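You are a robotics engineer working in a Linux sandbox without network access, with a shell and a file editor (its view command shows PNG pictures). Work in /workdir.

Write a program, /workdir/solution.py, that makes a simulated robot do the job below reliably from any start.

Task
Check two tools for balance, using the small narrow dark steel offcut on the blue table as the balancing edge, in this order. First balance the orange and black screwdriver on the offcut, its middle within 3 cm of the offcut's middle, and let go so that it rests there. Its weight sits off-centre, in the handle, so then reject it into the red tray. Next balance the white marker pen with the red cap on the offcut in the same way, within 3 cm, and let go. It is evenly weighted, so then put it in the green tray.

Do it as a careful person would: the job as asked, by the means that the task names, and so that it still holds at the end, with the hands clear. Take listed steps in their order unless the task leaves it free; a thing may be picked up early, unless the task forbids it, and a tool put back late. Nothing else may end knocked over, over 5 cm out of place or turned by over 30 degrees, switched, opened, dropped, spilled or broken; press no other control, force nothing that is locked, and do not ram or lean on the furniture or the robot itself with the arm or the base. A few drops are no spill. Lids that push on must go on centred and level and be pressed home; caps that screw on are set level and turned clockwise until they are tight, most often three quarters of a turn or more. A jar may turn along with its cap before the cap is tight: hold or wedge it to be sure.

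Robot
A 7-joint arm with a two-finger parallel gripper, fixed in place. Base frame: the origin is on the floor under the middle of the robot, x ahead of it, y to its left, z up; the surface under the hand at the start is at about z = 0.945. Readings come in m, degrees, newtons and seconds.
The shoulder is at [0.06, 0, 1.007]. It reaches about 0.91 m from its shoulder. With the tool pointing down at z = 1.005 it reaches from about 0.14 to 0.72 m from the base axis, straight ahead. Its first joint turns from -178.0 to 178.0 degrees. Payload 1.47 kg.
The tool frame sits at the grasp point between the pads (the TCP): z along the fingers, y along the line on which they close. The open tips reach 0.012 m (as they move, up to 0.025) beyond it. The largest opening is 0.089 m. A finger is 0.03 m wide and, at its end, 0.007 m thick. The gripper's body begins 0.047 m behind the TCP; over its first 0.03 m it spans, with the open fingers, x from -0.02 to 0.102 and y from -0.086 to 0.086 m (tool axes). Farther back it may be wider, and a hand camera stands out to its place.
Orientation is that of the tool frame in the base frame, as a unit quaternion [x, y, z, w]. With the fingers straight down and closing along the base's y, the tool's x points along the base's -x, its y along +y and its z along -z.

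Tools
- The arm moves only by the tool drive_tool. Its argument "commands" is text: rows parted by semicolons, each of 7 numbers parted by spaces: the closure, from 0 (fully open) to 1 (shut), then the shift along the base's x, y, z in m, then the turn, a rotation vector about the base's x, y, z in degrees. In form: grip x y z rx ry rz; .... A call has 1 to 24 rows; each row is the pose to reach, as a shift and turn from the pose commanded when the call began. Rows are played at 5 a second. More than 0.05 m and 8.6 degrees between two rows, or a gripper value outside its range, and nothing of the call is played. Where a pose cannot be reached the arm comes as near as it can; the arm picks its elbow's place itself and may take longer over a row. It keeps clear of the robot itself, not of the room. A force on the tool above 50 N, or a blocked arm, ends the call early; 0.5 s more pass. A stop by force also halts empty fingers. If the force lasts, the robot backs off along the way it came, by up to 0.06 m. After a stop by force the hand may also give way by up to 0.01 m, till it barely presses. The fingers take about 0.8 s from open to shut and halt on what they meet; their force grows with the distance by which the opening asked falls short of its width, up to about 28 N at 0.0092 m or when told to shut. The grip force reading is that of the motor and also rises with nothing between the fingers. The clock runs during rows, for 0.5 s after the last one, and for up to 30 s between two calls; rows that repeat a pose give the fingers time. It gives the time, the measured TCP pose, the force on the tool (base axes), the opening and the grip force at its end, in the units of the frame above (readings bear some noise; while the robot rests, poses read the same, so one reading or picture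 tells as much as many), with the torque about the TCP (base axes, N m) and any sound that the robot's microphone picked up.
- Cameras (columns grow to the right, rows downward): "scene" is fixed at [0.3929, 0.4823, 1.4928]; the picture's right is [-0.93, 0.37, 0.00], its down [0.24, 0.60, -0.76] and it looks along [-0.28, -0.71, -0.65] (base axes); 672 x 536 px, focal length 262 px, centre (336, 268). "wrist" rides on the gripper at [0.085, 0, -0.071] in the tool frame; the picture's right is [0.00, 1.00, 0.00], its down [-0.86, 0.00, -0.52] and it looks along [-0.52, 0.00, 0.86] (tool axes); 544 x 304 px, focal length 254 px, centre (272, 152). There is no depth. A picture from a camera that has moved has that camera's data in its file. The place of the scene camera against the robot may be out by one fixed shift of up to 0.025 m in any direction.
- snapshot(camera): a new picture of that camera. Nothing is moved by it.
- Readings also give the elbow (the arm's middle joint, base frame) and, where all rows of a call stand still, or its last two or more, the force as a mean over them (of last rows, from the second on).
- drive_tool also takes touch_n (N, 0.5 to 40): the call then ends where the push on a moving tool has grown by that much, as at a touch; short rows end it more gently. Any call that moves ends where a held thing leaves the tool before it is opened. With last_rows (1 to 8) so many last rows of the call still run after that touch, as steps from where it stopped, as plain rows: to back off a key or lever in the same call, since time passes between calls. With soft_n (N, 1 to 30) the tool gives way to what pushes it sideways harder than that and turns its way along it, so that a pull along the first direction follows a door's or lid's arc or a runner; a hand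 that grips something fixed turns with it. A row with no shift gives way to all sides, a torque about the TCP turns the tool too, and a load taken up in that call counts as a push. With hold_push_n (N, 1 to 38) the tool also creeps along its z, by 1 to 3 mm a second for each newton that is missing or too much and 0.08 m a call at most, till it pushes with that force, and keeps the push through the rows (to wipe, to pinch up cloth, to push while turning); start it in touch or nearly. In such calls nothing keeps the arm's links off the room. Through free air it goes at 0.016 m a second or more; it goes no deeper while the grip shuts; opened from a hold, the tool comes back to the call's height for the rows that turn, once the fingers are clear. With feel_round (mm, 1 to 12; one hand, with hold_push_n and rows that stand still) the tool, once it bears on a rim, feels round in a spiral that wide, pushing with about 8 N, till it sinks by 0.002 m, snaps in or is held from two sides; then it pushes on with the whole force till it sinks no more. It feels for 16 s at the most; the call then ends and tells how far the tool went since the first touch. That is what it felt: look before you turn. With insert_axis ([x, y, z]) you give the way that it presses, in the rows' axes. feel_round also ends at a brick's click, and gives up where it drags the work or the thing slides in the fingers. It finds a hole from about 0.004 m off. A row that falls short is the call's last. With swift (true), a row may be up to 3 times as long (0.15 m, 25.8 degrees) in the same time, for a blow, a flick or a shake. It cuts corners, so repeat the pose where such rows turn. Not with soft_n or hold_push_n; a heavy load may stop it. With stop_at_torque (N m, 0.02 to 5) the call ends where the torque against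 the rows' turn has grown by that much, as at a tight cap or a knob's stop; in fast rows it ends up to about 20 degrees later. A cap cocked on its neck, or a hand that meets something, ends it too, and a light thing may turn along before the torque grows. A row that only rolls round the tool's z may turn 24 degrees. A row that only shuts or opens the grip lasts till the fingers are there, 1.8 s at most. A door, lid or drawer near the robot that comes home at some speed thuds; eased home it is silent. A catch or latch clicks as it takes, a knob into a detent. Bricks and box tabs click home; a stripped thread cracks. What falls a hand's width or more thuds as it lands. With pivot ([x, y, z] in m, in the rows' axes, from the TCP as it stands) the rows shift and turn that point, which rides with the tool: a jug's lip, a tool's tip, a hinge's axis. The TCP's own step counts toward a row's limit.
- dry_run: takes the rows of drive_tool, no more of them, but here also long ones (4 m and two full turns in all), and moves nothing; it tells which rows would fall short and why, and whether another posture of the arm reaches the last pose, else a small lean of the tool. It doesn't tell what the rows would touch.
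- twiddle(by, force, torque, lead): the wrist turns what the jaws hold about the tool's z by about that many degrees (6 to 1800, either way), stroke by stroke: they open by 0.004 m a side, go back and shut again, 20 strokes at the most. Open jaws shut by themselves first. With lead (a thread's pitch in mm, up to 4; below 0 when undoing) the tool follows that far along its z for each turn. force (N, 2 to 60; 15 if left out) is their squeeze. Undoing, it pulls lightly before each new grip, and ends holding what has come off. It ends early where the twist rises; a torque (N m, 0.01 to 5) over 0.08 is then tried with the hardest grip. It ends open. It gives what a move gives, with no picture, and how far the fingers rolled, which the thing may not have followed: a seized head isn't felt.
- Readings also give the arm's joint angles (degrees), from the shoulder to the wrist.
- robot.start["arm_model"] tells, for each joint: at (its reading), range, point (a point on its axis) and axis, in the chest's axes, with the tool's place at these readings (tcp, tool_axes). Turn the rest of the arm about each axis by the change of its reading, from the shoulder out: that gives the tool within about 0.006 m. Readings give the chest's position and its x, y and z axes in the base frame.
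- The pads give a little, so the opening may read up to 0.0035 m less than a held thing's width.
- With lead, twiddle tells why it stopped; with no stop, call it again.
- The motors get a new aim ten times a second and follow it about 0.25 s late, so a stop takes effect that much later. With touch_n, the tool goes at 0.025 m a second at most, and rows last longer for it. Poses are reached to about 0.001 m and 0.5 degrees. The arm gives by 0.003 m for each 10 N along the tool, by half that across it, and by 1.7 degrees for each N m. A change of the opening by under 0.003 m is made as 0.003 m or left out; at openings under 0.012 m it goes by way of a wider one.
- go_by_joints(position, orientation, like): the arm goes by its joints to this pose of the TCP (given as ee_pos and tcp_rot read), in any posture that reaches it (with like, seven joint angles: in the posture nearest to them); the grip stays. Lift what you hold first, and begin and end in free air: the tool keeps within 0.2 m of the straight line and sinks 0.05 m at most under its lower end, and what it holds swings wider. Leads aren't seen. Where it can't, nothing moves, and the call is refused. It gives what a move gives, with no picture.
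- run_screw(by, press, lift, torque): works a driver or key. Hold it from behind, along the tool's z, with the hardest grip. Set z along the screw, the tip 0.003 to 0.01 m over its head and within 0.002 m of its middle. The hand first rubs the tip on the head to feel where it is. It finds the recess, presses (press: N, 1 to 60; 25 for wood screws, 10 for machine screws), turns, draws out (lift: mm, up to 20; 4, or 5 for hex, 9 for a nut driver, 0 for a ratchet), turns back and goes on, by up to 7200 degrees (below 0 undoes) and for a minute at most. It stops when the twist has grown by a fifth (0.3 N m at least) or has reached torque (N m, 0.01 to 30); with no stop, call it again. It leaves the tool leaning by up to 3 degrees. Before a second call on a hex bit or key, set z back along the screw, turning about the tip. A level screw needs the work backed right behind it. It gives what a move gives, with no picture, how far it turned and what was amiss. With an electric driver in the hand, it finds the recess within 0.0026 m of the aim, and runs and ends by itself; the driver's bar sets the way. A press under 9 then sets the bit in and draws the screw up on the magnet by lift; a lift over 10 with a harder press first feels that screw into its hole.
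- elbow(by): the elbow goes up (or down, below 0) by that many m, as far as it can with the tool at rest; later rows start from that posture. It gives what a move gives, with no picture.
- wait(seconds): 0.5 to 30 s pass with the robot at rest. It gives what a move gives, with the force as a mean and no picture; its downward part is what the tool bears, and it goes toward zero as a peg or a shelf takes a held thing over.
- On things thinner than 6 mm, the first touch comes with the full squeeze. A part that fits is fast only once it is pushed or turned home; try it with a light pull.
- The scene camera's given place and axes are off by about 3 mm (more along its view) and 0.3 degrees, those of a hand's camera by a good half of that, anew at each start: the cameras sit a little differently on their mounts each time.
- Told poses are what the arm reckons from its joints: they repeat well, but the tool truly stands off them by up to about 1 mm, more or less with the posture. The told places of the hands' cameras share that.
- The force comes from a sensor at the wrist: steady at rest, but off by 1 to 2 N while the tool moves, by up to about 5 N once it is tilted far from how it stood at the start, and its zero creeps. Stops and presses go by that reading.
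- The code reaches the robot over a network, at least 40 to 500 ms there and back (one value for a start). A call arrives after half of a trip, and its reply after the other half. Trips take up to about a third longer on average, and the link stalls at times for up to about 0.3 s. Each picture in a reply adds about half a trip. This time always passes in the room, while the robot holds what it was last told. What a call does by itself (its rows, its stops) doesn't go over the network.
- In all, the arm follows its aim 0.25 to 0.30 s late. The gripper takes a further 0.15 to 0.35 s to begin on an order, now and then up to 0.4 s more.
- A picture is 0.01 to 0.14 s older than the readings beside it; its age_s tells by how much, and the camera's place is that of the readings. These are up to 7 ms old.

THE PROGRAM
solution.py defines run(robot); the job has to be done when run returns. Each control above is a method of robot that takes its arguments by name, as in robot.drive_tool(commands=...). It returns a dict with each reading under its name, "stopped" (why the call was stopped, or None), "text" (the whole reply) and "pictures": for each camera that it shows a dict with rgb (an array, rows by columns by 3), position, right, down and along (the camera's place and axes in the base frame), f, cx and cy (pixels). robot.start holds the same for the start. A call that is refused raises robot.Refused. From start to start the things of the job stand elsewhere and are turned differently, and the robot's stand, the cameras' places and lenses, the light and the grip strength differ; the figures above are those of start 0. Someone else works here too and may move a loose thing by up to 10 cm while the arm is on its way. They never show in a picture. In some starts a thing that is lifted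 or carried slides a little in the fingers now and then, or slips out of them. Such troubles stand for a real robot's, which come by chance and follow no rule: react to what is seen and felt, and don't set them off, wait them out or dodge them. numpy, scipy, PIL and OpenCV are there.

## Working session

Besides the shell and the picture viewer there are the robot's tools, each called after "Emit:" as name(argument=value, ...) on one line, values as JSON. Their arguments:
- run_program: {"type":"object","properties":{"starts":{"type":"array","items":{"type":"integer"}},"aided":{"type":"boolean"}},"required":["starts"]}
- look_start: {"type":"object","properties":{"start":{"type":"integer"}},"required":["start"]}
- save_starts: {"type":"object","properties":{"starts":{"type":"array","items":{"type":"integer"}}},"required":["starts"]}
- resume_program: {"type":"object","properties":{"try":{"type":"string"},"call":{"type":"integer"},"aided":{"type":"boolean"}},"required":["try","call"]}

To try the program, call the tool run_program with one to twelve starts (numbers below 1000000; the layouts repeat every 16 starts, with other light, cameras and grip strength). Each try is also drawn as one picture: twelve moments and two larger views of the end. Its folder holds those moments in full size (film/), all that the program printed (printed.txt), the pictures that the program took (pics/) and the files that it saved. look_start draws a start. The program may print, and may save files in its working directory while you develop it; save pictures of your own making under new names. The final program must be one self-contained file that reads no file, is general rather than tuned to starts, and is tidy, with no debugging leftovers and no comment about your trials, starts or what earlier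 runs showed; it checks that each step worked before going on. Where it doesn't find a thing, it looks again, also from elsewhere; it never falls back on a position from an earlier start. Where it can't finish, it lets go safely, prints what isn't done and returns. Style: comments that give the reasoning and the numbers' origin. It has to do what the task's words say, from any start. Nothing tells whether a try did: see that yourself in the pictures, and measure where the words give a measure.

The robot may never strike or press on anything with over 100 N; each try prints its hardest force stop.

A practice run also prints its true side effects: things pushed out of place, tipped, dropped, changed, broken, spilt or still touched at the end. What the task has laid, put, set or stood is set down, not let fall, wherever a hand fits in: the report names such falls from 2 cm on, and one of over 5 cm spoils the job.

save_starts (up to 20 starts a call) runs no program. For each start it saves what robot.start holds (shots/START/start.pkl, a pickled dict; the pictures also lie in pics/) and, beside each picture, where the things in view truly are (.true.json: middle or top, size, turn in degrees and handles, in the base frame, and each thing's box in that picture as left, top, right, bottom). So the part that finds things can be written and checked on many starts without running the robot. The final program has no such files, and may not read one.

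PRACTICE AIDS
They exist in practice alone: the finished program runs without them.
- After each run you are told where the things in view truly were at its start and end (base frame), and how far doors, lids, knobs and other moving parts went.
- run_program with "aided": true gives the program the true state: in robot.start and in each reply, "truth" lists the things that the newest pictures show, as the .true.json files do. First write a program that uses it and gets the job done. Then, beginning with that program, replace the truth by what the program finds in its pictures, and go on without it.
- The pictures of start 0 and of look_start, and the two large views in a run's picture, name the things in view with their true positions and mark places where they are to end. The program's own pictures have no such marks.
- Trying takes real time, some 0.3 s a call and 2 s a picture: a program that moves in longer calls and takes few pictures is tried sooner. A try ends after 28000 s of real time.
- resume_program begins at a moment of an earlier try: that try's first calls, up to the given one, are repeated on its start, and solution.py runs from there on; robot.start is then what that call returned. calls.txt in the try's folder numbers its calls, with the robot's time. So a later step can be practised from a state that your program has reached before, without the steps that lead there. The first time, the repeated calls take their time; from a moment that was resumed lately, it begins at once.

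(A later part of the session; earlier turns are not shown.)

```bash
cd /workdir; ls; wc -l dev/part1.py dev/part2.py; cat dev/build.sh; cat dev/part1.py
```

```text
dev
pics
runs
shots
solution.py
start0
  448 dev/part1.py
  667 dev/part2.py
 1115 total
#!/bin/bash
cd /workdir
if [ "$1" = debug ]; then cat dev/part1.py dev/part2.py dev/debug.py > solution.py; else cat dev/part1.py dev/part2.py > solution.py; fi
python3 -c "import ast;ast.parse(open('/workdir/solution.py').read())" && wc -l solution.py
"""Check a screwdriver and a marker pen for balance on a steel offcut, then sort them into trays.

Each of the four steps is one transfer: find the tool and its target, choose a grip that suits
both places, pick, carry, set down by touch, let go, and look whether the tool lies as it should.
A step that did not work is begun again from wherever the tool then lies.

Things are found by fitting their known shapes to colour edges in the pictures. The scene camera
may be 25 mm out, so it only tells where to look; all that is touched is measured by the wrist
camera. Lengths are in m and angles in rad, in the base frame unless said otherwise. A pose, of a
thing or of the hand, is (x, y, z, yaw, pitch): its middle (the TCP) and the way of its long axis.
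"""
import contextlib
import copy
import itertools
from collections import namedtuple

import cv2
import numpy as np
from scipy.spatial.transform import Rotation

DEG = np.pi / 180
UP = np.array([0.0, 0.0, 1.0])
TABLE_Z = 0.945                          # from the robot's description
SHOULDER = np.array([0.06, 0.0, 1.007])  # likewise
WORK_RADIUS = 1.0                        # the arm's 0.91 m and half a tool: no use looking farther


class Setback(Exception):
    """This attempt at a step cannot go on; the message tells why."""


class Slip(Setback):
    """The held tool has left the fingers."""


def ramp(value, low, high):
    return np.clip((value - low) / (high - low), 0.0, 1.0)


def wrap(angle):
    return (angle + np.pi) % (2 * np.pi) - np.pi


def unit(v):
    return v / (np.linalg.norm(v, axis=-1, keepdims=True) + 1e-12)


def direction(yaw, pitch=0.0):
    flat = np.cos(pitch)
    return np.stack(np.broadcast_arrays(flat * np.cos(yaw), flat * np.sin(yaw), np.sin(pitch)), -1)


def turn(axis, angle):
    """Rotation matrix, or a stack of them for an array of angles."""
    return Rotation.from_rotvec(np.multiply.outer(angle, axis)).as_matrix()


def disc(cells):
    return cv2.getStructuringElement(cv2.MORPH_ELLIPSE, (cells, cells))


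def apart(a, b):
    """Level distance between points or poses."""
    return np.linalg.norm(a[..., :2] - b[..., :2], axis=-1)


def raised(pose, by):
    return pose + np.array([0.0, 0.0, by, 0.0, 0.0])


def prism_distance(level, above):
    """Distance from an upright body (below zero within), from that to its outline and its top."""
    return np.hypot(np.maximum(level, 0), np.maximum(above, 0)) + np.minimum(np.maximum(level, above), 0)


# ---------------------------------------------------------------------------------------------
# The hand's shape, in the tool frame, and the arm's reach
# ---------------------------------------------------------------------------------------------

FULL_OPENING = 0.0887
FINGER_HALF_WIDTH = 0.016
CAMERA_AT = np.array([0.085, 0.0, -0.071])
CAMERA_LEAN = 31 * DEG  # between the camera's view and the fingers
MAX_STRETCH = 0.622     # the arm is straight at 0.633
MAX_TWIST = 135 * DEG   # the last joint turns 175 degrees, and the elbow's swing takes up the rest
# (distance from the tip, thickness outward of the pad), measured by touch against a fixed edge.
FINGER_OUTLINE = np.array([(0.0, 0.0075), (0.005, 0.0075), (0.006, 0.015), (0.040, 0.015),
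                           (0.060, 0.034), (0.070, 0.050), (0.082, 0.051)])


def tip_reach(opening):
    """How far the tips stand beyond the TCP: the fingers swing on links. Measured by touch."""
    return np.interp(opening, [0.0, 0.018, 0.027, 0.036, 0.044, 0.053, 0.071, FULL_OPENING],
                     [0.0243, 0.0249, 0.0247, 0.0241, 0.0231, 0.0219, 0.018, 0.0116])


def finger_slices(opening, heights):
    """Corners of both fingers' cross sections at these distances from the tips: (2, n, 4, 3)."""
    thickness = np.interp(heights, *FINGER_OUTLINE.T)
    return np.array([[[(x, side * (opening / 2 + y), tip_reach(opening) - h)
                       for x in (-FINGER_HALF_WIDTH, FINGER_HALF_WIDTH) for y in (0.0, t)]
                      for h, t in zip(heights, thickness)] for side in (-1, 1)])


def hand_points(opening):
    """Points on those faces of the hand that can meet something on the table."""
    slices = finger_slices(opening, np.union1d(FINGER_OUTLINE[:, 0], [0.015, 0.025, 0.05]))
    outer = np.linspace(slices[:, :, 1], slices[:, :, 3], 5).reshape(-1, 3)
    # The lower edges of the housing behind the fingers and of the camera, measured by touch.
    body = [(x, y, z) for x, z in ((-0.056, -0.082), (-0.056, -0.12), (0.11, -0.066))
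            for y in np.linspace(-0.045, 0.045, 5)]
    return np.vstack([slices[:, 0].reshape(-1, 3), outer, body])


def hand_axes(pose):
    """The tool frame for a pose of the hand. Its long axis is x, toward the camera's side, so a
    pitch lifts the camera and points the fingers ahead. The fingers always close level."""
    x = direction(pose[..., 3], pose[..., 4])
    y = direction(pose[..., 3] - np.pi / 2)
    return np.stack([x, y, np.cross(x, y)], -1)


def azimuth(pose):
    return np.arctan2(pose[..., 1] - SHOULDER[1], pose[..., 0] - SHOULDER[0])


def twist(pose):
    """The hand's yaw against the arm's direction, which is about what the last joint turns."""
    return wrap(pose[..., 3] - azimuth(pose))


def stretch(pose):
    """How far the wrist is from the shoulder. By the arm's model it lies 0.247 m behind the TCP
    and 0.076 m off the fingers' line, on whichever side the arm likes."""
    z = hand_axes(pose)[..., 2]
    to_shoulder = SHOULDER - pose[..., :3] + 0.247 * z
    along = (to_shoulder * z).sum(-1)
    return np.hypot(along, np.linalg.norm(to_shoulder - along[..., None] * z, axis=-1) - 0.076)


# ---------------------------------------------------------------------------------------------
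# Pictures
# ---------------------------------------------------------------------------------------------

BLUE, NOT_BLUE, GREY, WHITE, ORANGE, RED, GREEN = range(7)


def colour_maps(rgb):
    """For each colour, how well each pixel fits it (0 to 1).

    The ramps lie in the gaps between the things' colours as sampled under varied light. Shares of
    the pixel's own brightness, or of the table's, stand in for the unknown exposure.
    """
    r, g, b = cv2.GaussianBlur(rgb.astype(np.float32), (0, 0), 0.6).transpose(2, 0, 1)
    top = np.maximum(np.maximum(r, g), b) + 1.0
    least = np.minimum(np.minimum(r, g), b)
    table = (b - r > 0.5 * top) & (g > 0.5 * top) & (top > 110)
    level = np.median(b[table]) if table.sum() > 2000 else 225.0
    red_green, green_blue = (r - g) / top, (g - b) / top
    blue = ramp((b - r) / level, 0.17, 0.47) * ramp(-green_blue, 0.05, 0.15)
    yellowish = ramp(green_blue, 0.07, 0.13)
    white = ramp(least / level, 0.55, 0.80) * ramp(least / top, 0.6, 0.8)
    orange = (yellowish * ramp(-green_blue, -0.55, -0.40) * ramp((r - b) / top, 0.15, 0.27)
              * ramp(top / level, 0.40, 0.60))
    red = ramp(red_green, 0.15, 0.35) * (1 - yellowish) * ramp(top, 35, 65)
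    green = ramp(-red_green, 0.10, 0.22) * ramp(green_blue, -0.15, 0.0) * ramp(top, 20, 40)
    bright = ramp(top / level, 0.85, 1.05)
    grey = np.clip(1 - blue - np.maximum.reduce([bright, orange, red, green]), 0, 1)
    maps = [blue, 1 - blue, grey, white, orange, red, green]
    return np.stack([cv2.GaussianBlur(m.astype(np.float32), (0, 0), 0.9) for m in maps])


class View:
    """One picture as colour maps. What is hidden or outside the picture reads as NaN."""

    def __init__(self, picture):
        self.eye = np.array(picture["position"], float)
        self.axes = np.array([picture[k] for k in ("right", "down", "along")], float)
        self.focal = picture["f"]
        # The maps get a rim of one pixel, and a pixel's own middle lies half a pixel in.
        self.centre = np.array([picture["cx"], picture["cy"]]) + 0.5
        self.maps = np.pad(colour_maps(np.asarray(picture["rgb"])), ((0, 0), (1, 1), (1, 1)),
                           constant_values=np.nan)

    def pixels(self, points):
        local = (points - self.eye) @ self.axes.T
        return self.centre + self.focal * local[..., :2] / np.maximum(local[..., 2:], 1e-3)

    def sample(self, points, colour):
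        """The colour's map (one colour, or one a column) at an (n, m, 3) array of points."""
        _, rows, columns = self.maps.shape
        at = self.pixels(points)
        x = np.clip(at[..., 0], 0, columns - 1).astype(np.float32)
        y = (np.clip(at[..., 1], 0, rows - 1) + rows * colour).astype(np.float32)
        return cv2.remap(self.maps.reshape(-1, columns), x, y, cv2.INTER_LINEAR,
                         borderMode=cv2.BORDER_REPLICATE)

    def without(self, pieces, margin=3):
        """This view with convex bodies (arrays of corners) and a margin in pixels blanked out."""
        mask = np.zeros(self.maps.shape[1:], np.uint8)
        for corners in pieces:
            if ((corners - self.eye) @ self.axes[2]).min() > 0.01:
                hull = cv2.convexHull(np.round(self.pixels(corners)).astype(np.int32))
                cv2.fillConvexPoly(mask, hull, 1)
        other = copy.copy(self)
        other.maps = np.where(cv2.dilate(mask, disc(2 * margin + 1)) > 0, np.float32("nan"), self.maps)
        return other


def level_grid(centre, radius, spacing, z):
    """A square of level points; rows run along y and columns along x."""
    steps = np.arange(-radius, radius + spacing / 2, spacing)
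    x, y = np.meshgrid(centre[0] + steps, centre[1] + steps)
    return np.stack([x, y, np.full_like(x, z)], -1)


# ---------------------------------------------------------------------------------------------
# The things. Each gives its colour edges as seen from an eye: points, outward directions, colours.
# ---------------------------------------------------------------------------------------------

# The place along the axis, the tool's width there, how far the tips go below the axis, dislike.
Grip = namedtuple("Grip", "at width sink cost")


class Tool:
    """A tool that is round about its axis. Places on the axis count from its middle."""

    blur = 0.005    # how far off a first guess may be; about half the thinner tool's radius
    slop = 0.0      # how far off its outline may seem at the best pose
    yaws = np.arange(0, 360, 10) * DEG

    def __init__(self, name, profile, bands, key, rest, grips, bearing):
        self.name, self.grips, self.bearing = name, grips, bearing
        self.balance_at = np.mean(bearing)
        self.profile = np.array(profile)
        self.key_colour, self.key_at = key
        self.rest_height, self.rest_pitch = rest
        # Rows of: place on the axis, angle round it from the side facing the eye, outward
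        # direction along the axis (0 on the outline, where it is across), colour inside.
        rows = []
        for start, end, colour, count, borders in bands:
            for s in np.linspace(start, end, 2 * count + 1)[1::2]:
                rows += [(s, side * 90 * DEG, 0, colour) for side in (-1, 1)]
            for sign in borders:
                rows += [(end if sign > 0 else start, a * DEG, sign, colour) for a in (-45, -15, 15, 45)]
        self.at, self.round, self.outward, colours = np.array(rows).T
        self.colours = colours.astype(int)
        self.depths = np.where(self.outward == 0, self.radius(self.at), 0.005)

    def radius(self, s):
        return np.interp(s, *self.profile.T)

    def resting(self, x, y, yaw, surface=TABLE_Z):
        return np.stack(np.broadcast_arrays(x, y, surface + self.rest_height, yaw, self.rest_pitch), -1)

    def edges(self, poses, eye):
        axis = direction(poses[:, 3], poses[:, 4])[:, None]
        middle = poses[:, None, :3]
        side = unit(np.cross(axis, eye - middle))
        radial = np.cos(self.round)[:, None] * np.cross(side, axis) + np.sin(self.round)[:, None] * side
        points = middle + self.at[:, None] * axis + self.radius(self.at)[:, None] * radial
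        return points, np.where(self.outward[:, None] == 0, radial, self.outward[:, None] * axis)

    def pieces(self, pose):
        """Convex bodies that together cover it."""
        axis = direction(pose[3], pose[4])
        ring = turn(axis, np.arange(12) * 30 * DEG) @ direction(pose[3] + np.pi / 2)
        rings = [pose[:3] + s * axis + (r + 0.001) * ring for s, r in self.profile]
        return [np.vstack(pair) for pair in zip(rings, rings[1:])]

    def distance(self, pose, points):
        axis = direction(pose[3], pose[4])
        s = np.clip((points - pose[:3]) @ axis, *self.profile[[0, -1], 0])
        return np.linalg.norm(points - pose[:3] - s[..., None] * axis, axis=-1) - self.radius(s)


class Box:
    """The offcut or a tray: upright sides, flat on the table."""

    yaws = np.arange(0, 180, 10) * DEG
    key_at = 0.0

    def __init__(self, name, size, colour, blur, floor):
        self.name, self.key_colour, self.blur = name, colour, blur
        self.half = np.array(size) / 2
        self.rest_height = self.half[2]
        self.slop = 0.04 * size[1]  # a camera 8 mm out along its view shows it that much too wide
        self.top = TABLE_Z + size[2]
        self.surface = TABLE_Z + floor  # where a tool comes to lie on or in it
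        length, width, _ = self.half
        rows = [(t * length, s * width, 0, s) for s in (-1, 1) for t in np.linspace(-0.85, 0.85, 12)]
        rows += [(s * length, t * width, s, 0) for s in (-1, 1)
                 for t in np.linspace(-0.7, 0.7, max(4, round(12 * width / length)))]
        self.outline, self.normals = np.hsplit(np.array(rows), 2)
        self.colours = np.full(len(rows), colour)
        self.depths = np.full(len(rows), width)

    def resting(self, x, y, yaw, surface=TABLE_Z):
        return np.stack(np.broadcast_arrays(x, y, surface + self.rest_height, yaw, 0.0), -1)

    def edges(self, poses, eye):
        plane = np.stack([direction(poses[:, 3]), direction(poses[:, 3] + np.pi / 2)], 1)
        points, outward = poses[:, None, :3] + self.outline @ plane, self.normals @ plane
        # A side that faces the eye shows its lower edge against the table, any other its upper.
        facing = ((eye - points) * outward).sum(-1) > 0
        points[..., 2] += np.where(facing, -self.half[2], self.half[2])
        return points, outward

    def pieces(self, pose):
        corners = np.array(list(itertools.product((-1, 1), repeat=3))) * self.half
        return [pose[:3] + corners @ turn(UP, pose[3]).T]

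    def outside(self, pose, points):
        """Level distance of points from its outline, below zero within it."""
        beyond = np.abs((points - pose[:3]) @ turn(UP, pose[3]))[..., :2] - self.half[:2]
        return np.linalg.norm(np.maximum(beyond, 0), axis=-1) + np.minimum(beyond.max(-1), 0)


# Profiles (place, radius) and bands (from, to, colour, outline points, sharp ends) are measured in
# rectified close-ups. "bearing" is the stretch of the axis that must be over the offcut.
SCREWDRIVER = Tool(
    "screwdriver",
    profile=[(-0.102, 0.006), (-0.099, 0.012), (-0.092, 0.0162), (-0.06, 0.016), (-0.045, 0.0153),
             (-0.024, 0.0122), (-0.01, 0.013), (-0.004, 0.0115), (0.0, 0.0026), (0.102, 0.0026)],
    bands=[(-0.096, -0.0845, ORANGE, 4, [1]), (-0.0845, -0.0245, GREY, 7, [-1, 1]),
           (-0.0245, -0.004, ORANGE, 5, [-1]), (0.01, 0.098, NOT_BLUE, 4, [])],
    key=(ORANGE, -0.013), rest=(0.0128, -3 * DEG),
    # At the waist the pads straddle its weight, so it cannot swing if they slip. The barrel is
    # next best; the shaft lets the fingers into gaps that are 11 mm narrower a side.
    grips=[Grip(-0.015, 0.028, 0.010, 0.0), Grip(-0.047, 0.0335, 0.011, 1.0),
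           Grip(0.022, 0.006, 0.007, 3.0)],
    # It stands on its collar (-0.009), and its weight acts less than 0.03 m behind its middle.
    bearing=(-0.030, -0.007))
MARKER = Tool(
    "marker pen",
    profile=[(-0.0675, 0.0083), (-0.059, 0.0088), (0.019, 0.0088), (0.064, 0.0092), (0.0675, 0.007)],
    bands=[(-0.0675, -0.059, RED, 2, [1]), (-0.059, 0.019, WHITE, 10, [-1, 1]),
           (0.0215, 0.064, RED, 6, [-1])],
    key=(WHITE, -0.02), rest=(0.0088, 0.0),
    # Only in the middle: held anywhere else, a slip would let it swing upright.
    grips=[Grip(0.0, 0.018, 0.006, 0.0)],
    bearing=(-0.004, 0.004))
OFFCUT = Box("offcut", (0.086, 0.030, 0.010), GREY, blur=0.006, floor=0.010)
RED_TRAY = Box("red tray", (0.28, 0.22, 0.06), RED, blur=0.02, floor=0.004)
GREEN_TRAY = Box("green tray", (0.26, 0.22, 0.04), GREEN, blur=0.02, floor=0.004)
TOOLS = (SCREWDRIVER, MARKER)
TRAYS = (RED_TRAY, GREEN_TRAY)
TRAY_WALL = 0.004
# Each is blanked out before the next is sought: the screwdriver's grip looks like the offcut.
THINGS = (*TOOLS, *TRAYS, OFFCUT)


# ---------------------------------------------------------------------------------------------
# Fitting things to pictures
# ---------------------------------------------------------------------------------------------

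# quality: mean contrast (1 at best) of the edges in sight; seen: the share of edges in sight.
Fit = namedtuple("Fit", "pose quality seen")
ON_THE_SURFACE = np.array([1, 1, 0, 1, 0])  # frees x, y and yaw, and keeps z and pitch
ANY_WAY = np.ones(5)


def merit(fit):
    return fit.quality * fit.seen


def probe(thing, poses, view, blur=0.0):
    """The thing's colours just inside and just outside its edges, two pixels or more from them."""
    points, outward = thing.edges(poses, view.eye)
    sight = points - view.eye
    distance = np.linalg.norm(sight, axis=-1, keepdims=True)
    slant = np.sqrt(np.maximum(1 - ((sight * outward).sum(-1, keepdims=True) / distance) ** 2, 0.1))
    step = np.maximum(blur, 2 * distance / view.focal / slant)
    return (view.sample(points - np.minimum(step, thing.depths[:, None]) * outward, thing.colours),
            view.sample(points + step * outward, thing.colours))


def contrast(thing, poses, views, blur=0.0):
    """For each pose, the mean of inside less outside, and the share of edges in sight."""
    differences = np.hstack([np.subtract(*probe(thing, poses, view, blur)) for view in views])
    return np.nan_to_num(differences).mean(1), np.isfinite(differences).mean(1)


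def shows_all_colours(thing, pose, views):
    """A bright strip of steel has the marker's white edges, but not its red cap."""
    inside = np.array([probe(thing, pose[None], view)[0][0] for view in views])
    parts = [inside[:, thing.colours == colour] for colour in set(thing.colours) - {NOT_BLUE}]
    return all(np.nansum(part) > 0.35 * max(np.isfinite(part).sum(), 4) for part in parts)


def stands_free(pose, views):
    """The fixture's dark side has the offcut's edges, but table along only one of its flanks."""
    flanks = np.array([[(x, y, 0) for x in np.linspace(-0.035, 0.035, 8)] for y in (-0.025, 0.025)])
    blue = np.hstack([view.sample(pose[:3] + flanks @ turn(UP, pose[3]).T, BLUE) for view in views])
    return (blue > 0.5).sum(1).min() >= 4


def refine(thing, views, pose, free=ON_THE_SURFACE, scale=1.0):
    """Climb to the best pose nearby by the cross-entropy method. A faint pull toward the given
    pose holds whatever the pictures leave open, such as the length of a tray seen in part."""
    spread = scale * free * np.array([thing.blur] * 3 + [5 * DEG, 4 * DEG])
    draws = np.random.default_rng(0).standard_normal((16, 160, 5))
    mean, covariance = np.zeros(5), np.eye(5)
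    for k, draw in enumerate(draws):
        steps = mean + draw @ np.linalg.cholesky(covariance + 1e-6 * np.eye(5)).T
        score, _ = contrast(thing, pose + steps * spread, views, thing.blur * 0.65 ** k)
        best = steps[np.argsort(0.004 * ((steps * free) ** 2).sum(1) - score)[:24]]
        covariance = 0.25 * covariance + 0.75 * (best - mean).T @ (best - mean) / len(best)
        mean = best.mean(0)
    pose = pose + mean * spread
    score, seen = contrast(thing, pose[None], views, thing.slop)
    return Fit(pose, score[0] / max(seen[0], 1e-6), seen[0])


def guesses(thing, view, centre, radius, count):
    """The best few distinct rough poses in one view, tried wherever the key colour shows."""
    grid = level_grid(centre, radius, thing.blur, TABLE_Z + thing.rest_height)
    wanted = view.sample(grid, thing.key_colour) > 0.5
    wanted &= np.linalg.norm(grid[..., :2], axis=-1) < WORK_RADIUS
    if thing is OFFCUT:  # grey is everywhere, so ask for table round it (75 mm square) as well
        wanted &= cv2.blur(np.nan_to_num(view.sample(grid, BLUE)), (13, 13)) > 0.25
    if not wanted.any():
        return []
    middles = grid[wanted][:, None] - thing.key_at * direction(thing.yaws)
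    poses = thing.resting(middles[..., 0], middles[..., 1], thing.yaws).reshape(-1, 5)
    scores = np.concatenate([contrast(thing, part, [view], thing.blur)[0]
                             for part in np.array_split(poses, len(poses) // 4000 + 1)])
    found = []
    while len(found) < count and scores.max() > 0.1:
        found.append(poses[scores.argmax()])
        scores[np.linalg.norm(poses[:, :2] - found[-1][:2], axis=1) < 6 * thing.blur] = 0
    return found


def search(thing, views, centre=(0.0, 0.0), radius=WORK_RADIUS):
    """Fits of the thing within a square, the best first. With two views a tool's height and
    slope are found too, since it may lie on the offcut, in a tray or on the fixture."""
    fits = []
    for view in views:
        for pose in guesses(thing, view, centre, radius, 3):
            if isinstance(thing, Tool) and len(views) > 1:
                sight = (view.eye - pose[:3]) / (view.eye[2] - pose[2])
                higher = pose + np.outer(np.arange(0, 0.06, 0.005), [*sight, 0, 0])
                pose = higher[contrast(thing, higher, views, thing.blur)[0].argmax()]
                fits.append(refine(thing, views, pose, ANY_WAY))
            else:
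                fits.append(refine(thing, views, pose))
    return sorted((fit for fit in fits if shows_all_colours(thing, fit.pose, views)), key=merit, reverse=True)
```

```bash
cd /workdir; cat dev/part2.py | head -420
```

```text
# ---------------------------------------------------------------------------------------------
# What is known of the table
# ---------------------------------------------------------------------------------------------

LOOK_RADIUS = 0.22  # round the point looked at: a thing moved by 0.1 m and half a screwdriver
CENTRED = 0.05      # so near to that point a thing is whole in both views, and seen from above
CELL = 0.002        # of the map from above
PLATE_TOP, STUD_TOP = TABLE_Z + 0.026, TABLE_Z + 0.065  # of the clamping fixture on the table


def convex(mask):
    """The filled convex hull of a mask. An empty one tells nothing, and so rules out no cell."""
    if not mask.any():
        return np.ones_like(mask)
    return cv2.fillConvexPoly(np.zeros_like(mask), cv2.convexHull(cv2.findNonZero(mask)), 1)


class Table:
    """The things as last measured by the wrist camera, and a map of whatever else is in the way."""

    def __init__(self, scene, trays):
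        self.poses = {}
        self.cells = level_grid((0.0, 0.0), WORK_RADIUS + LOOK_RADIUS, CELL, TABLE_Z)
        self.mapped = np.zeros(self.cells.shape[:2], bool)
        self.cluttered = self.mapped.copy()
        self.clutter_distance = np.ones(self.cells.shape[:2])
        # The floor is not blue either, so clutter only counts within the table's outline. That
        # is drawn in by 0.05 m in all, since the scene camera's error grows by its slanting view.
        outline = convex(cv2.erode((scene.sample(self.cells, BLUE) > 0.5).astype(np.uint8), np.ones((21, 21))))
        self.on_table = cv2.erode(outline, disc(29)) > 0
        # Tools are carried 0.12 m in from the edge, half way to the fixture, or over the trays.
        inner = cv2.erode(outline, disc(99))
        for point in trays:
            inner[self.index(point)] = 1
        self.inner = self.cells[convex(inner) > 0, :2]

    def index(self, points):
        steps = np.round((points - self.cells[0, 0]) / CELL).astype(int).clip(0, len(self.cells) - 1)
        return steps[..., 1], steps[..., 0]

    def over_floor(self, points):
        return self.cluttered[self.index(points)] & ~self.on_table[self.index(points)]

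    def inland(self, pose):
        """The nearest pose from which a tool that slips would not fall or roll off the table."""
        return np.array([*self.inner[apart(self.inner, pose).argmin()], *pose[2:]])

    def update(self, views, centre, sought, held):
        """Take in views of the place round a point; return the things that they show."""
        found, rest = set(), views
        for thing in THINGS:
            if thing is not held and self.track(thing, rest, centre, thing is sought):
                found.add(thing)
            if thing in self.poses:
                rest = [view.without(thing.pieces(self.poses[thing])) for view in rest]
        # Glare and the far side of tall things move from view to view, so a cell that is blue in
        # any view is free. Specks under 10 mm are stains.
        blue = np.array([view.sample(self.cells, BLUE) for view in views])
        other = np.any([view.sample(self.cells, BLUE) < 0.5 for view in rest], 0) & ~(blue >= 0.5).any(0)
        shown = np.isfinite(blue).any(0) & (apart(self.cells, centre) < LOOK_RADIUS)
        self.mapped |= shown
        self.cluttered[shown] = other[shown]
        solid = cv2.morphologyEx((self.cluttered & self.on_table).astype(np.uint8), cv2.MORPH_OPEN, disc(5))
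        outside, inside = (cv2.distanceTransform(m, cv2.DIST_L2, 5) for m in (1 - solid, solid))
        self.clutter_distance = CELL * np.minimum(outside - inside, 500)
        return found

    def track(self, thing, views, centre, sought):
        """Follow a thing from its last pose, of which a part in sight will do, or find it anew.

        True fits have a quality of 0.6 and more. Look-alikes reach 0.2, except that the
        screwdriver's rims make a merit of 0.35 as the offcut.
        """
        old = None
        if thing in self.poses:
            old = refine(thing, views, self.poses[thing], ANY_WAY if thing in TOOLS else ON_THE_SURFACE)
            if old.seen < 0.2 and not sought:
                return False
            # A side glance is less exact than a look of its own, so it only tells of a real move.
            if apart(old.pose, centre) > CENTRED and apart(old.pose, self.poses[thing]) < 0.01:
                old = old._replace(pose=self.poses[thing])
        fits = [fit for fit in search(thing, views, centre, LOOK_RADIUS) if fit.quality > 0.4 and fit.seen > 0.35]
        if thing is OFFCUT:
            fits = [fit for fit in fits if merit(fit) > 0.45 and stands_free(fit.pose, views)]
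        if old and old.quality > 0.45 and old.seen > 0.2:
            fits = [fit for fit in fits if merit(fit) > merit(old) + 0.05] + [old]
        if fits:
            self.poses[thing] = fits[0].pose
        elif old and old.quality < 0.3 and old.seen > 0.4:
            del self.poses[thing]  # its place is in sight, and empty
        return bool(fits)

    def ground(self, tool):
        """The box under the tool's bearing (None for the bare table), and its surface's height."""
        pose = self.poses[tool]
        bearing = pose[:3] + tool.balance_at * direction(pose[3])
        for box in (OFFCUT, *TRAYS):
            if box in self.poses and box.outside(self.poses[box], bearing) < 0:
                return box, box.surface
        return None, TABLE_Z

    def flat_pose(self, tool):
        """The tool's pose with the exact height of its ground, or None if it doesn't lie flat on
        that. Heights are seen to 6 mm and slopes to 2.5 degrees; the fixture is 25 mm high, and a
        tool that has tipped off the offcut slopes by 7 degrees or more."""
        pose = self.poses[tool]
        flat = tool.resting(*pose[[0, 1, 3]], self.ground(tool)[1])
        return flat if abs(pose[2] - flat[2]) < 0.012 and abs(pose[4] - flat[4]) < 4.5 * DEG else None

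    def prisms(self, points, site=None):
        """Boxes and clutter as upright bodies: the points' level distance from each, and its top.
        Of a tray that has the site in it, the walls count instead."""
        clutter = self.clutter_distance[self.index(points)]
        # Clutter is taken to be like the fixture: a plate with studs 0.06 m in from its edge.
        yield clutter, PLATE_TOP
        yield clutter + 0.06, STUD_TOP
        for thing, pose in self.poses.items():
            if isinstance(thing, Box):
                level = thing.outside(pose, points)
                within = thing in TRAYS and site is not None and thing.outside(pose, site[:3]) < 0
                yield -level - TRAY_WALL if within else level, thing.top

    def clearance(self, points, tool, site):
        """Distance of points from the nearest obstacle, about a tool that lies at the site.
        What is no higher than the tool's underside is ground, not an obstacle."""
        underside = site[2] - tool.rest_height
        distances = [prism_distance(level, points[..., 2] - top)
                     for level, top in self.prisms(points, site) if top > underside + 0.005]
        distances += [other.distance(self.poses[other], points)
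                      for other in TOOLS if other is not tool and other in self.poses]
        return np.min([np.ones(points.shape[:-1]), *distances], 0)

    def skyline(self, points):
        """The height of the tallest thing within 25 mm of each point. Where no view has reached
        that may be a stud, and anywhere it may be the marker, which someone may have moved."""
        least = np.where(self.mapped[self.index(points)], TABLE_Z + 2 * MARKER.rest_height, STUD_TOP)
        return np.max([least, *(top * (level < 0.025) for level, top in self.prisms(points))], 0)


# ---------------------------------------------------------------------------------------------
# Planning. Costs are scaled so that 1 is a slight drawback.
# ---------------------------------------------------------------------------------------------

GRAZE = 11                 # the cost of no clearance at all
TRAVEL_Z = TABLE_Z + 0.12  # the tips and a held tool then pass 25 mm over tray rims and studs
HOVER = 0.03               # over a pick or a set-down, for a last look
CARRY_STEP = 0.02          # a row; at 0.1 m/s a tool that slips is not thrown far
WALL_GAP = 0.004           # between the fingertips and a wall: twice the camera's usual error
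LEANS = np.array([0, 12, 24, 32, 40, 48]) * DEG  # each 10 degrees gain up to 0.04 m of reach
PITCH_RANGE = (-20 * DEG, 55 * DEG)              # beyond it the camera or the housing is lowest
SLACKS = {0.018: 0.0, 0.012: 0.5, 0.007: 2.0}    # opening beyond the tool's width: its cost
BALANCE_LIMIT = 0.024      # level; with the tool's middle 18 mm higher this makes the task's 0.03


class Hold(namedtuple("Hold", "tool grip sign lean middle")):
    """How a tool sits in the hand. sign is 1 with its tip on the camera's side, else -1; lean is
    the hand's pitch against it; middle is its middle in the tool frame."""

    @classmethod
    def planned(cls, tool, grip, sign, lean):
        # The pad's lowest corner goes below the axis by the grip's sink. The stretch of the axis
        # that then crosses the pad is centred on the grip's place.
        width = min(2 * FINGER_HALF_WIDTH, grip.sink / max(np.sin(lean), 1e-6))
        depth = tip_reach(grip.width) - grip.sink / np.cos(lean) + width / 2 * np.tan(lean)
        contact = np.array([width / 2 - FINGER_HALF_WIDTH, 0.0, depth])
        return cls(tool, grip, sign, lean, contact - grip.at * sign * direction(0.0, lean))

    @property
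    def sag(self):
        """How much lower a tool that is held off its balance may come to hang."""
        return abs(self.grip.at - self.tool.balance_at)

    def hand_pose(self, tool_pose):
        hand = tool_pose * [1, 1, 1, 1, self.sign] + [0, 0, 0, np.arccos(self.sign), self.lean]
        hand[..., 4] = np.clip(hand[..., 4], *PITCH_RANGE)
        hand[..., :3] -= hand_axes(hand) @ self.middle
        return hand

    def tool_pose(self, hand):
        middle = hand[:3] + hand_axes(hand) @ self.middle
        return np.array([*middle, hand[3] + np.arccos(self.sign), self.sign * (hand[4] - self.lean)])

    def after_sliding(self, hand, view, bias):
        """The hold as it shows in a view. The bias is the camera's error in the tool's place.

        One view cannot tell all of a pose, but between the pads a tool can only swing, sink and
        slide lengthwise. Contrast wavers by 0.05 with the background, so a change has to gain more.
        """
        pose = self.tool_pose(hand)
        changes = np.array(list(itertools.product(range(-40, 41), range(6), range(-5, 6))))
        swing, sink, slide = (changes * [2 * DEG, 0.002, 0.002]).T
        poses = pose + np.outer(swing, [0, 0, 0, 0, 1]) - np.outer(sink, [0, 0, 1, 0, 0])
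        poses[:, :3] += self.grip.at * direction(*pose[3:])
        poses[:, :3] += (slide - self.grip.at)[:, None] * direction(poses[:, 3], poses[:, 4])
        score, _ = contrast(self.tool, poses + [*(hand_axes(hand) @ bias), 0, 0], [view], blur=0.002)
        best = poses[np.argmax(score - 0.05 * np.sqrt(np.linalg.norm(changes, axis=1)))]
        return self._replace(lean=hand[4] - self.sign * best[4], middle=(best[:3] - hand[:3]) @ hand_axes(hand))

    def tool_points(self):
        """Points along both flanks and the underside of the tool, in the tool frame."""
        s = np.linspace(*self.tool.profile[[0, -1], 0], 25)[:, None]
        axis = direction(0.0, self.lean)
        outward = [(0, 1, 0), (0, -1, 0), np.cross(axis, (0, 1, 0))]
        return np.vstack([self.middle + s * self.sign * axis + self.tool.radius(s) * way for way in outward])


# The tool's pose, the hand's, and the fingers' opening as they come or go.
Stance = namedtuple("Stance", "cost site hand opening")


def best_stance(table, hold, sites, costs, room=0.010):
    """The cheapest of some sites for the held tool, counting in the arm's posture and the
    clearance, of which the room asked for is plenty. None if all are out of reach."""
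    hands = hold.hand_pose(sites)
    reach = stretch(raised(hands, HOVER))
    costs = costs + 0.3 * (twist(hands) / (90 * DEG)) ** 2 + 2 * ramp(reach, 0.59, MAX_STRETCH) ** 2
    usable = np.flatnonzero((reach < MAX_STRETCH) & (np.abs(twist(hands)) < MAX_TWIST) & np.isfinite(costs))
    shapes = {slack: hand_points(hold.grip.width + slack) for slack in SLACKS}
    flanks = hold.tool_points()
    best = None
    for k in usable[np.argsort(costs[usable])][:200]:
        if best and costs[k] >= best.cost:
            break
        axes = hand_axes(hands[k])
        for slack, shape in shapes.items():
            points = shape if len(sites) == 1 else np.vstack([shape, flanks])
            gap = table.clearance(hands[k, :3] + points @ axes.T, hold.tool, sites[k]).min()
            cost = costs[k] + SLACKS[slack] + GRAZE * max(0.0, 1 - gap / room) ** 2
            if not best or cost < best.cost:
                best = Stance(cost, sites[k], hands[k], hold.grip.width + slack)
    return best


def set_down_stance(table, hold, target, yaw):
    """Where on or in the target to lay the held tool, which comes with the given yaw."""
    tool, base = hold.tool, table.poses[target]
    steps = ([-0.008, 0, 0.008], [-0.005, 0, 0.005]) if target is OFFCUT else [np.linspace(-0.06, 0.06, 5)] * 2
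    along, across, angle = np.array(list(itertools.product(*steps, np.arange(0, 360, 10) * DEG))).T
    axis = direction(base[3] + angle)
    middles = base[:3] + np.stack([along, across, 0 * angle], 1) @ turn(UP, base[3]).T
    costs = 0.2 * (wrap(base[3] + angle - yaw) / (90 * DEG)) ** 2
    if target is OFFCUT:
        # Across the offcut as far as the bearing keeps 8 mm from its edges, and well within the
        # task's distance of its middle.
        middles -= tool.balance_at * axis
        margin = -np.max([target.outside(base, middles + s * axis) for s in tool.bearing], 0)
        off = apart(middles, base)
        costs += np.cos(angle) ** 2 + 10 * ramp(-margin, -0.010, -0.002) ** 2 + 2 * (off / BALANCE_LIMIT) ** 2
        # Should it tip, it had better land on the table; the screwdriver's weight is at its rear.
        costs += 1.5 * table.over_floor(middles - 0.07 * axis)
        costs[(margin < 0.003) | (off > BALANCE_LIMIT - 0.004)] = np.inf
    else:
        costs += (apart(middles, base) / 0.05) ** 2
    sites = tool.resting(middles[:, 0], middles[:, 1], base[3] + angle, target.surface)
    return best_stance(table, hold, sites, costs, room=0.010 if target is OFFCUT else 0.025)


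def plan_pick(table, tool, target, tried):
    """The hold, and the stance to pick with, that are cheapest along with the set-down to follow.
    A hold costs more if one like it has failed with the tool lying as it does now."""
    site = table.flat_pose(tool)
    site = table.poses[tool] if site is None else site
    failed = [hold for hold, stance in tried if apart(stance.site, site) < 0.01]
    options = []
    for grip, sign, lean in itertools.product(tool.grips, (1, -1), LEANS):
        hold = Hold.planned(tool, grip, sign, lean)
        cost = grip.cost + (lean / (30 * DEG)) ** 2
        cost += sum(2 * (grip is old.grip) + (sign == old.sign) for old in failed)
        # The camera sees, and a lean can level, a weight that sags on the camera's side.
        cost += 30 * max(0.0, sign * (grip.at - tool.balance_at))
        stance = best_stance(table, hold, site[None], np.array([cost]))
        if stance:
            options.append((stance, hold))
    best, least = None, np.inf
    for stance, hold in sorted(options, key=lambda option: option[0].cost):
        goal = set_down_stance(table, hold, target, site[3]) if stance.cost < least else None
        if goal and stance.cost + goal.cost < least:
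            best, least = (hold, stance), stance.cost + goal.cost
    if not best:
        raise Setback(f"no grip on the {tool.name} is within reach")
    return best


def plan_stroke(table, tool):
    """Where the shut fingertips, edge on to a wall, can press on a tool that lies along it, and
    the way in which they then roll it out. None if it doesn't lie so or is out of reach."""
    site = table.flat_pose(tool)
    if site is None or table.ground(tool)[0] is OFFCUT:
        return None
    middle, radius = site[:3] + tool.balance_at * direction(*site[3:]), tool.radius(tool.balance_at)
    wall = min(site[3] + np.array([90, -90]) * DEG,
               key=lambda yaw: table.clearance(middle + 0.03 * direction(yaw), tool, site))
    sign = 1 if abs(wrap(wall - azimuth(site))) < MAX_TWIST else -1
    for lean in np.array([0, 10, 20]) * DEG:
        # The wall is a radius or more beyond the tool's axis.
        hand = np.array([*middle, wall + np.arccos(sign), sign * lean])
        hand[:3] -= hand_axes(hand) @ [sign * (FINGER_HALF_WIDTH + WALL_GAP - radius), 0, tip_reach(0) + radius]
        if stretch(raised(hand, HOVER)) < MAX_STRETCH:
            # The tool rolls as far on the tips as on the table, so the way halves their slopes.
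            return hand, np.array([*-direction(wall, lean / 2), 0, 0])
    return None


def overhead(pose, height):
    """The pose at that height or above, drawn toward the robot as far as the reach demands."""
    pose = raised(pose, max(0.0, height - pose[2]))
    while stretch(pose) > MAX_STRETCH and apart(pose, SHOULDER) > 0.2:
        pose[:3] -= 0.004 * direction(azimuth(pose))
    return pose


def line(start, goal, step):
    """The hand's poses after the start on a straight way, at most that step and 7 degrees apart.
    It turns the way that keeps the last joint in its range."""
    start, goal = start.copy(), goal.copy()
    start[3], goal[3] = (azimuth(pose) + twist(pose) for pose in (start, goal))
    change = goal - start
    count = int(max(np.linalg.norm(change[:3]) / step, np.linalg.norm(change[3:]) / (7 * DEG))) + 1
    return np.linspace(start, goal, count + 1)[1:]


def plan_carry(table, hold, start, goal):
    """The loaded hand's way to a goal, or to as near over it as is clear. It bends inland and
    runs as low as it can, since a tool that falls a hand's width may bounce off the table."""
    straight = line(start, goal, CARRY_STEP)
    bend = table.inland(straight[len(straight) // 2])
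    way = np.vstack([start, line(start, bend, CARRY_STEP), line(bend, goal, CARRY_STEP)])
    body = np.vstack([hand_points(hold.grip.width), hold.tool_points()])
    points = way[:, None, :3] + body @ hand_axes(way).transpose(0, 2, 1)
    leeway = hold.sag + hold.tool.profile[-1, 0] * np.sin(10 * DEG)  # any hold may swing that far
    needed = way[:, 2] + np.maximum(table.skyline(points) + leeway - points[..., 2], 0).max(1)
    # It is up a row early and stays up a row longer, with ramps of 15 mm a row.
    rows = np.arange(len(way))
    heights = (needed - 0.015 * np.maximum(np.abs(rows - rows[:, None]) - 1, 0)).max(1)
    way = [overhead(pose, height) for pose, height in zip(way, heights)]
    return np.vstack([line(start, way[0], 0.012), *way[1:]])


# ---------------------------------------------------------------------------------------------
# The arm
# ---------------------------------------------------------------------------------------------

EMPTY = 0.0015  # shut fingers read zero; the thinnest part gripped is 5 mm


class Arm:
    """Moves by absolute poses, and knows what it holds."""

    def __init__(self, robot):
        self.robot, self.reading = robot, robot.start
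        self.closure = 0.0
        self.hold = None
        self.first_hold, self.bias = None, None

    @property
    def pose(self):
        x = Rotation.from_quat(self.reading["tcp_rot"]).apply([1.0, 0.0, 0.0])
        return np.array([*self.reading["ee_pos"], np.arctan2(x[1], x[0]), np.arcsin(x[2])])

    def drive(self, poses, **options):
        turned_back = Rotation.from_quat(self.reading["tcp_rot"]).inv()
        turns = (Rotation.from_matrix(hand_axes(poses)) * turned_back).as_rotvec(degrees=True)
        rows = np.column_stack([np.full(len(poses), self.closure), poses[:, :3] - self.pose[:3], turns])
        commands = "; ".join(" ".join(f"{value:.5f}" for value in row) for row in rows)
        self.reading = self.robot.drive_tool(commands=commands, **options)
        if self.hold and self.reading["opening"] < EMPTY:
            tool, self.hold = self.hold.tool, None
            raise Slip(f"the {tool.name} slipped out of the fingers")

    def glide(self, path, **options):
        """Pass through poses until stopped or out of reach; return how far from the last it ends."""
        for part in np.array_split(path, (len(path) + 23) // 24):
            self.drive(part, **options)
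            if self.reading["stopped"] or np.linalg.norm(self.pose[:3] - part[-1, :3]) > 0.004:
                break
        return np.linalg.norm(self.pose[:3] - path[-1, :3])

    def follow(self, path):
        """Go through free air."""
        if self.glide(path) > 0.006:
            raise Setback(f"the arm fell short ({self.reading['stopped']})")

    def move(self, goal, step):
        self.follow(line(self.pose, goal, step))

    def travel(self, goal=None):
        """Rise clear of all on the table, then go to a pose at that height or above."""
        height = TRAVEL_Z + (self.hold.sag if self.hold else 0.0)
        if self.pose[2] < height - 0.005:
            self.move(overhead(self.pose, height), step=0.008 if self.hold else 0.02)
        if goal is not None:
            self.move(overhead(goal, height), step=CARRY_STEP if self.hold else 0.035)

    def feel(self, goal, step):
        """Go toward a pose until something is touched; return how far short of it that was.
        The force reading wanders by up to 2 N in motion, and a stop comes 0.3 s late."""
        return self.glide(line(self.pose, goal, step), touch_n=2.5)

    def set_opening(self, opening):
        self.closure = float(np.clip(1 - opening / FULL_OPENING, 0, 1))
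        self.reading = self.robot.drive_tool(commands=f"{self.closure:.4f} 0 0 0 0 0 0")

    def unwind(self):
        """Take the posture with the elbow up and the wrist mid-range, with the camera on the far
        side. This goes by the joints and may sag by 0.05 m, so it is done high up."""
        self.travel(raised(self.pose, max(0.0, TRAVEL_Z + 0.08 - self.pose[2])))
        pose = overhead(np.array([*self.pose[:3], azimuth(self.pose), 0.0]), TRAVEL_Z)
        with contextlib.suppress(self.robot.Refused):  # rows then turn the hand as well as they can
            self.reading = self.robot.go_by_joints(
                position=pose[:3].tolist(), orientation=Rotation.from_matrix(hand_axes(pose)).as_quat().tolist(),
                like=[float(azimuth(pose) / DEG), 0, 0, 90, 0, 70, 0])

    def take(self, hold):
        """Note a new hold while it is still exact, and where the camera shows the tool then."""
        pose = hold.tool_pose(self.pose)
        seen = refine(hold.tool, [self.view()], pose, free=np.array([1, 1, 1, 0, 0]), scale=0.5).pose
        self.hold = self.first_hold = hold
        self.bias = (seen - pose)[:3] @ hand_axes(self.pose)
```

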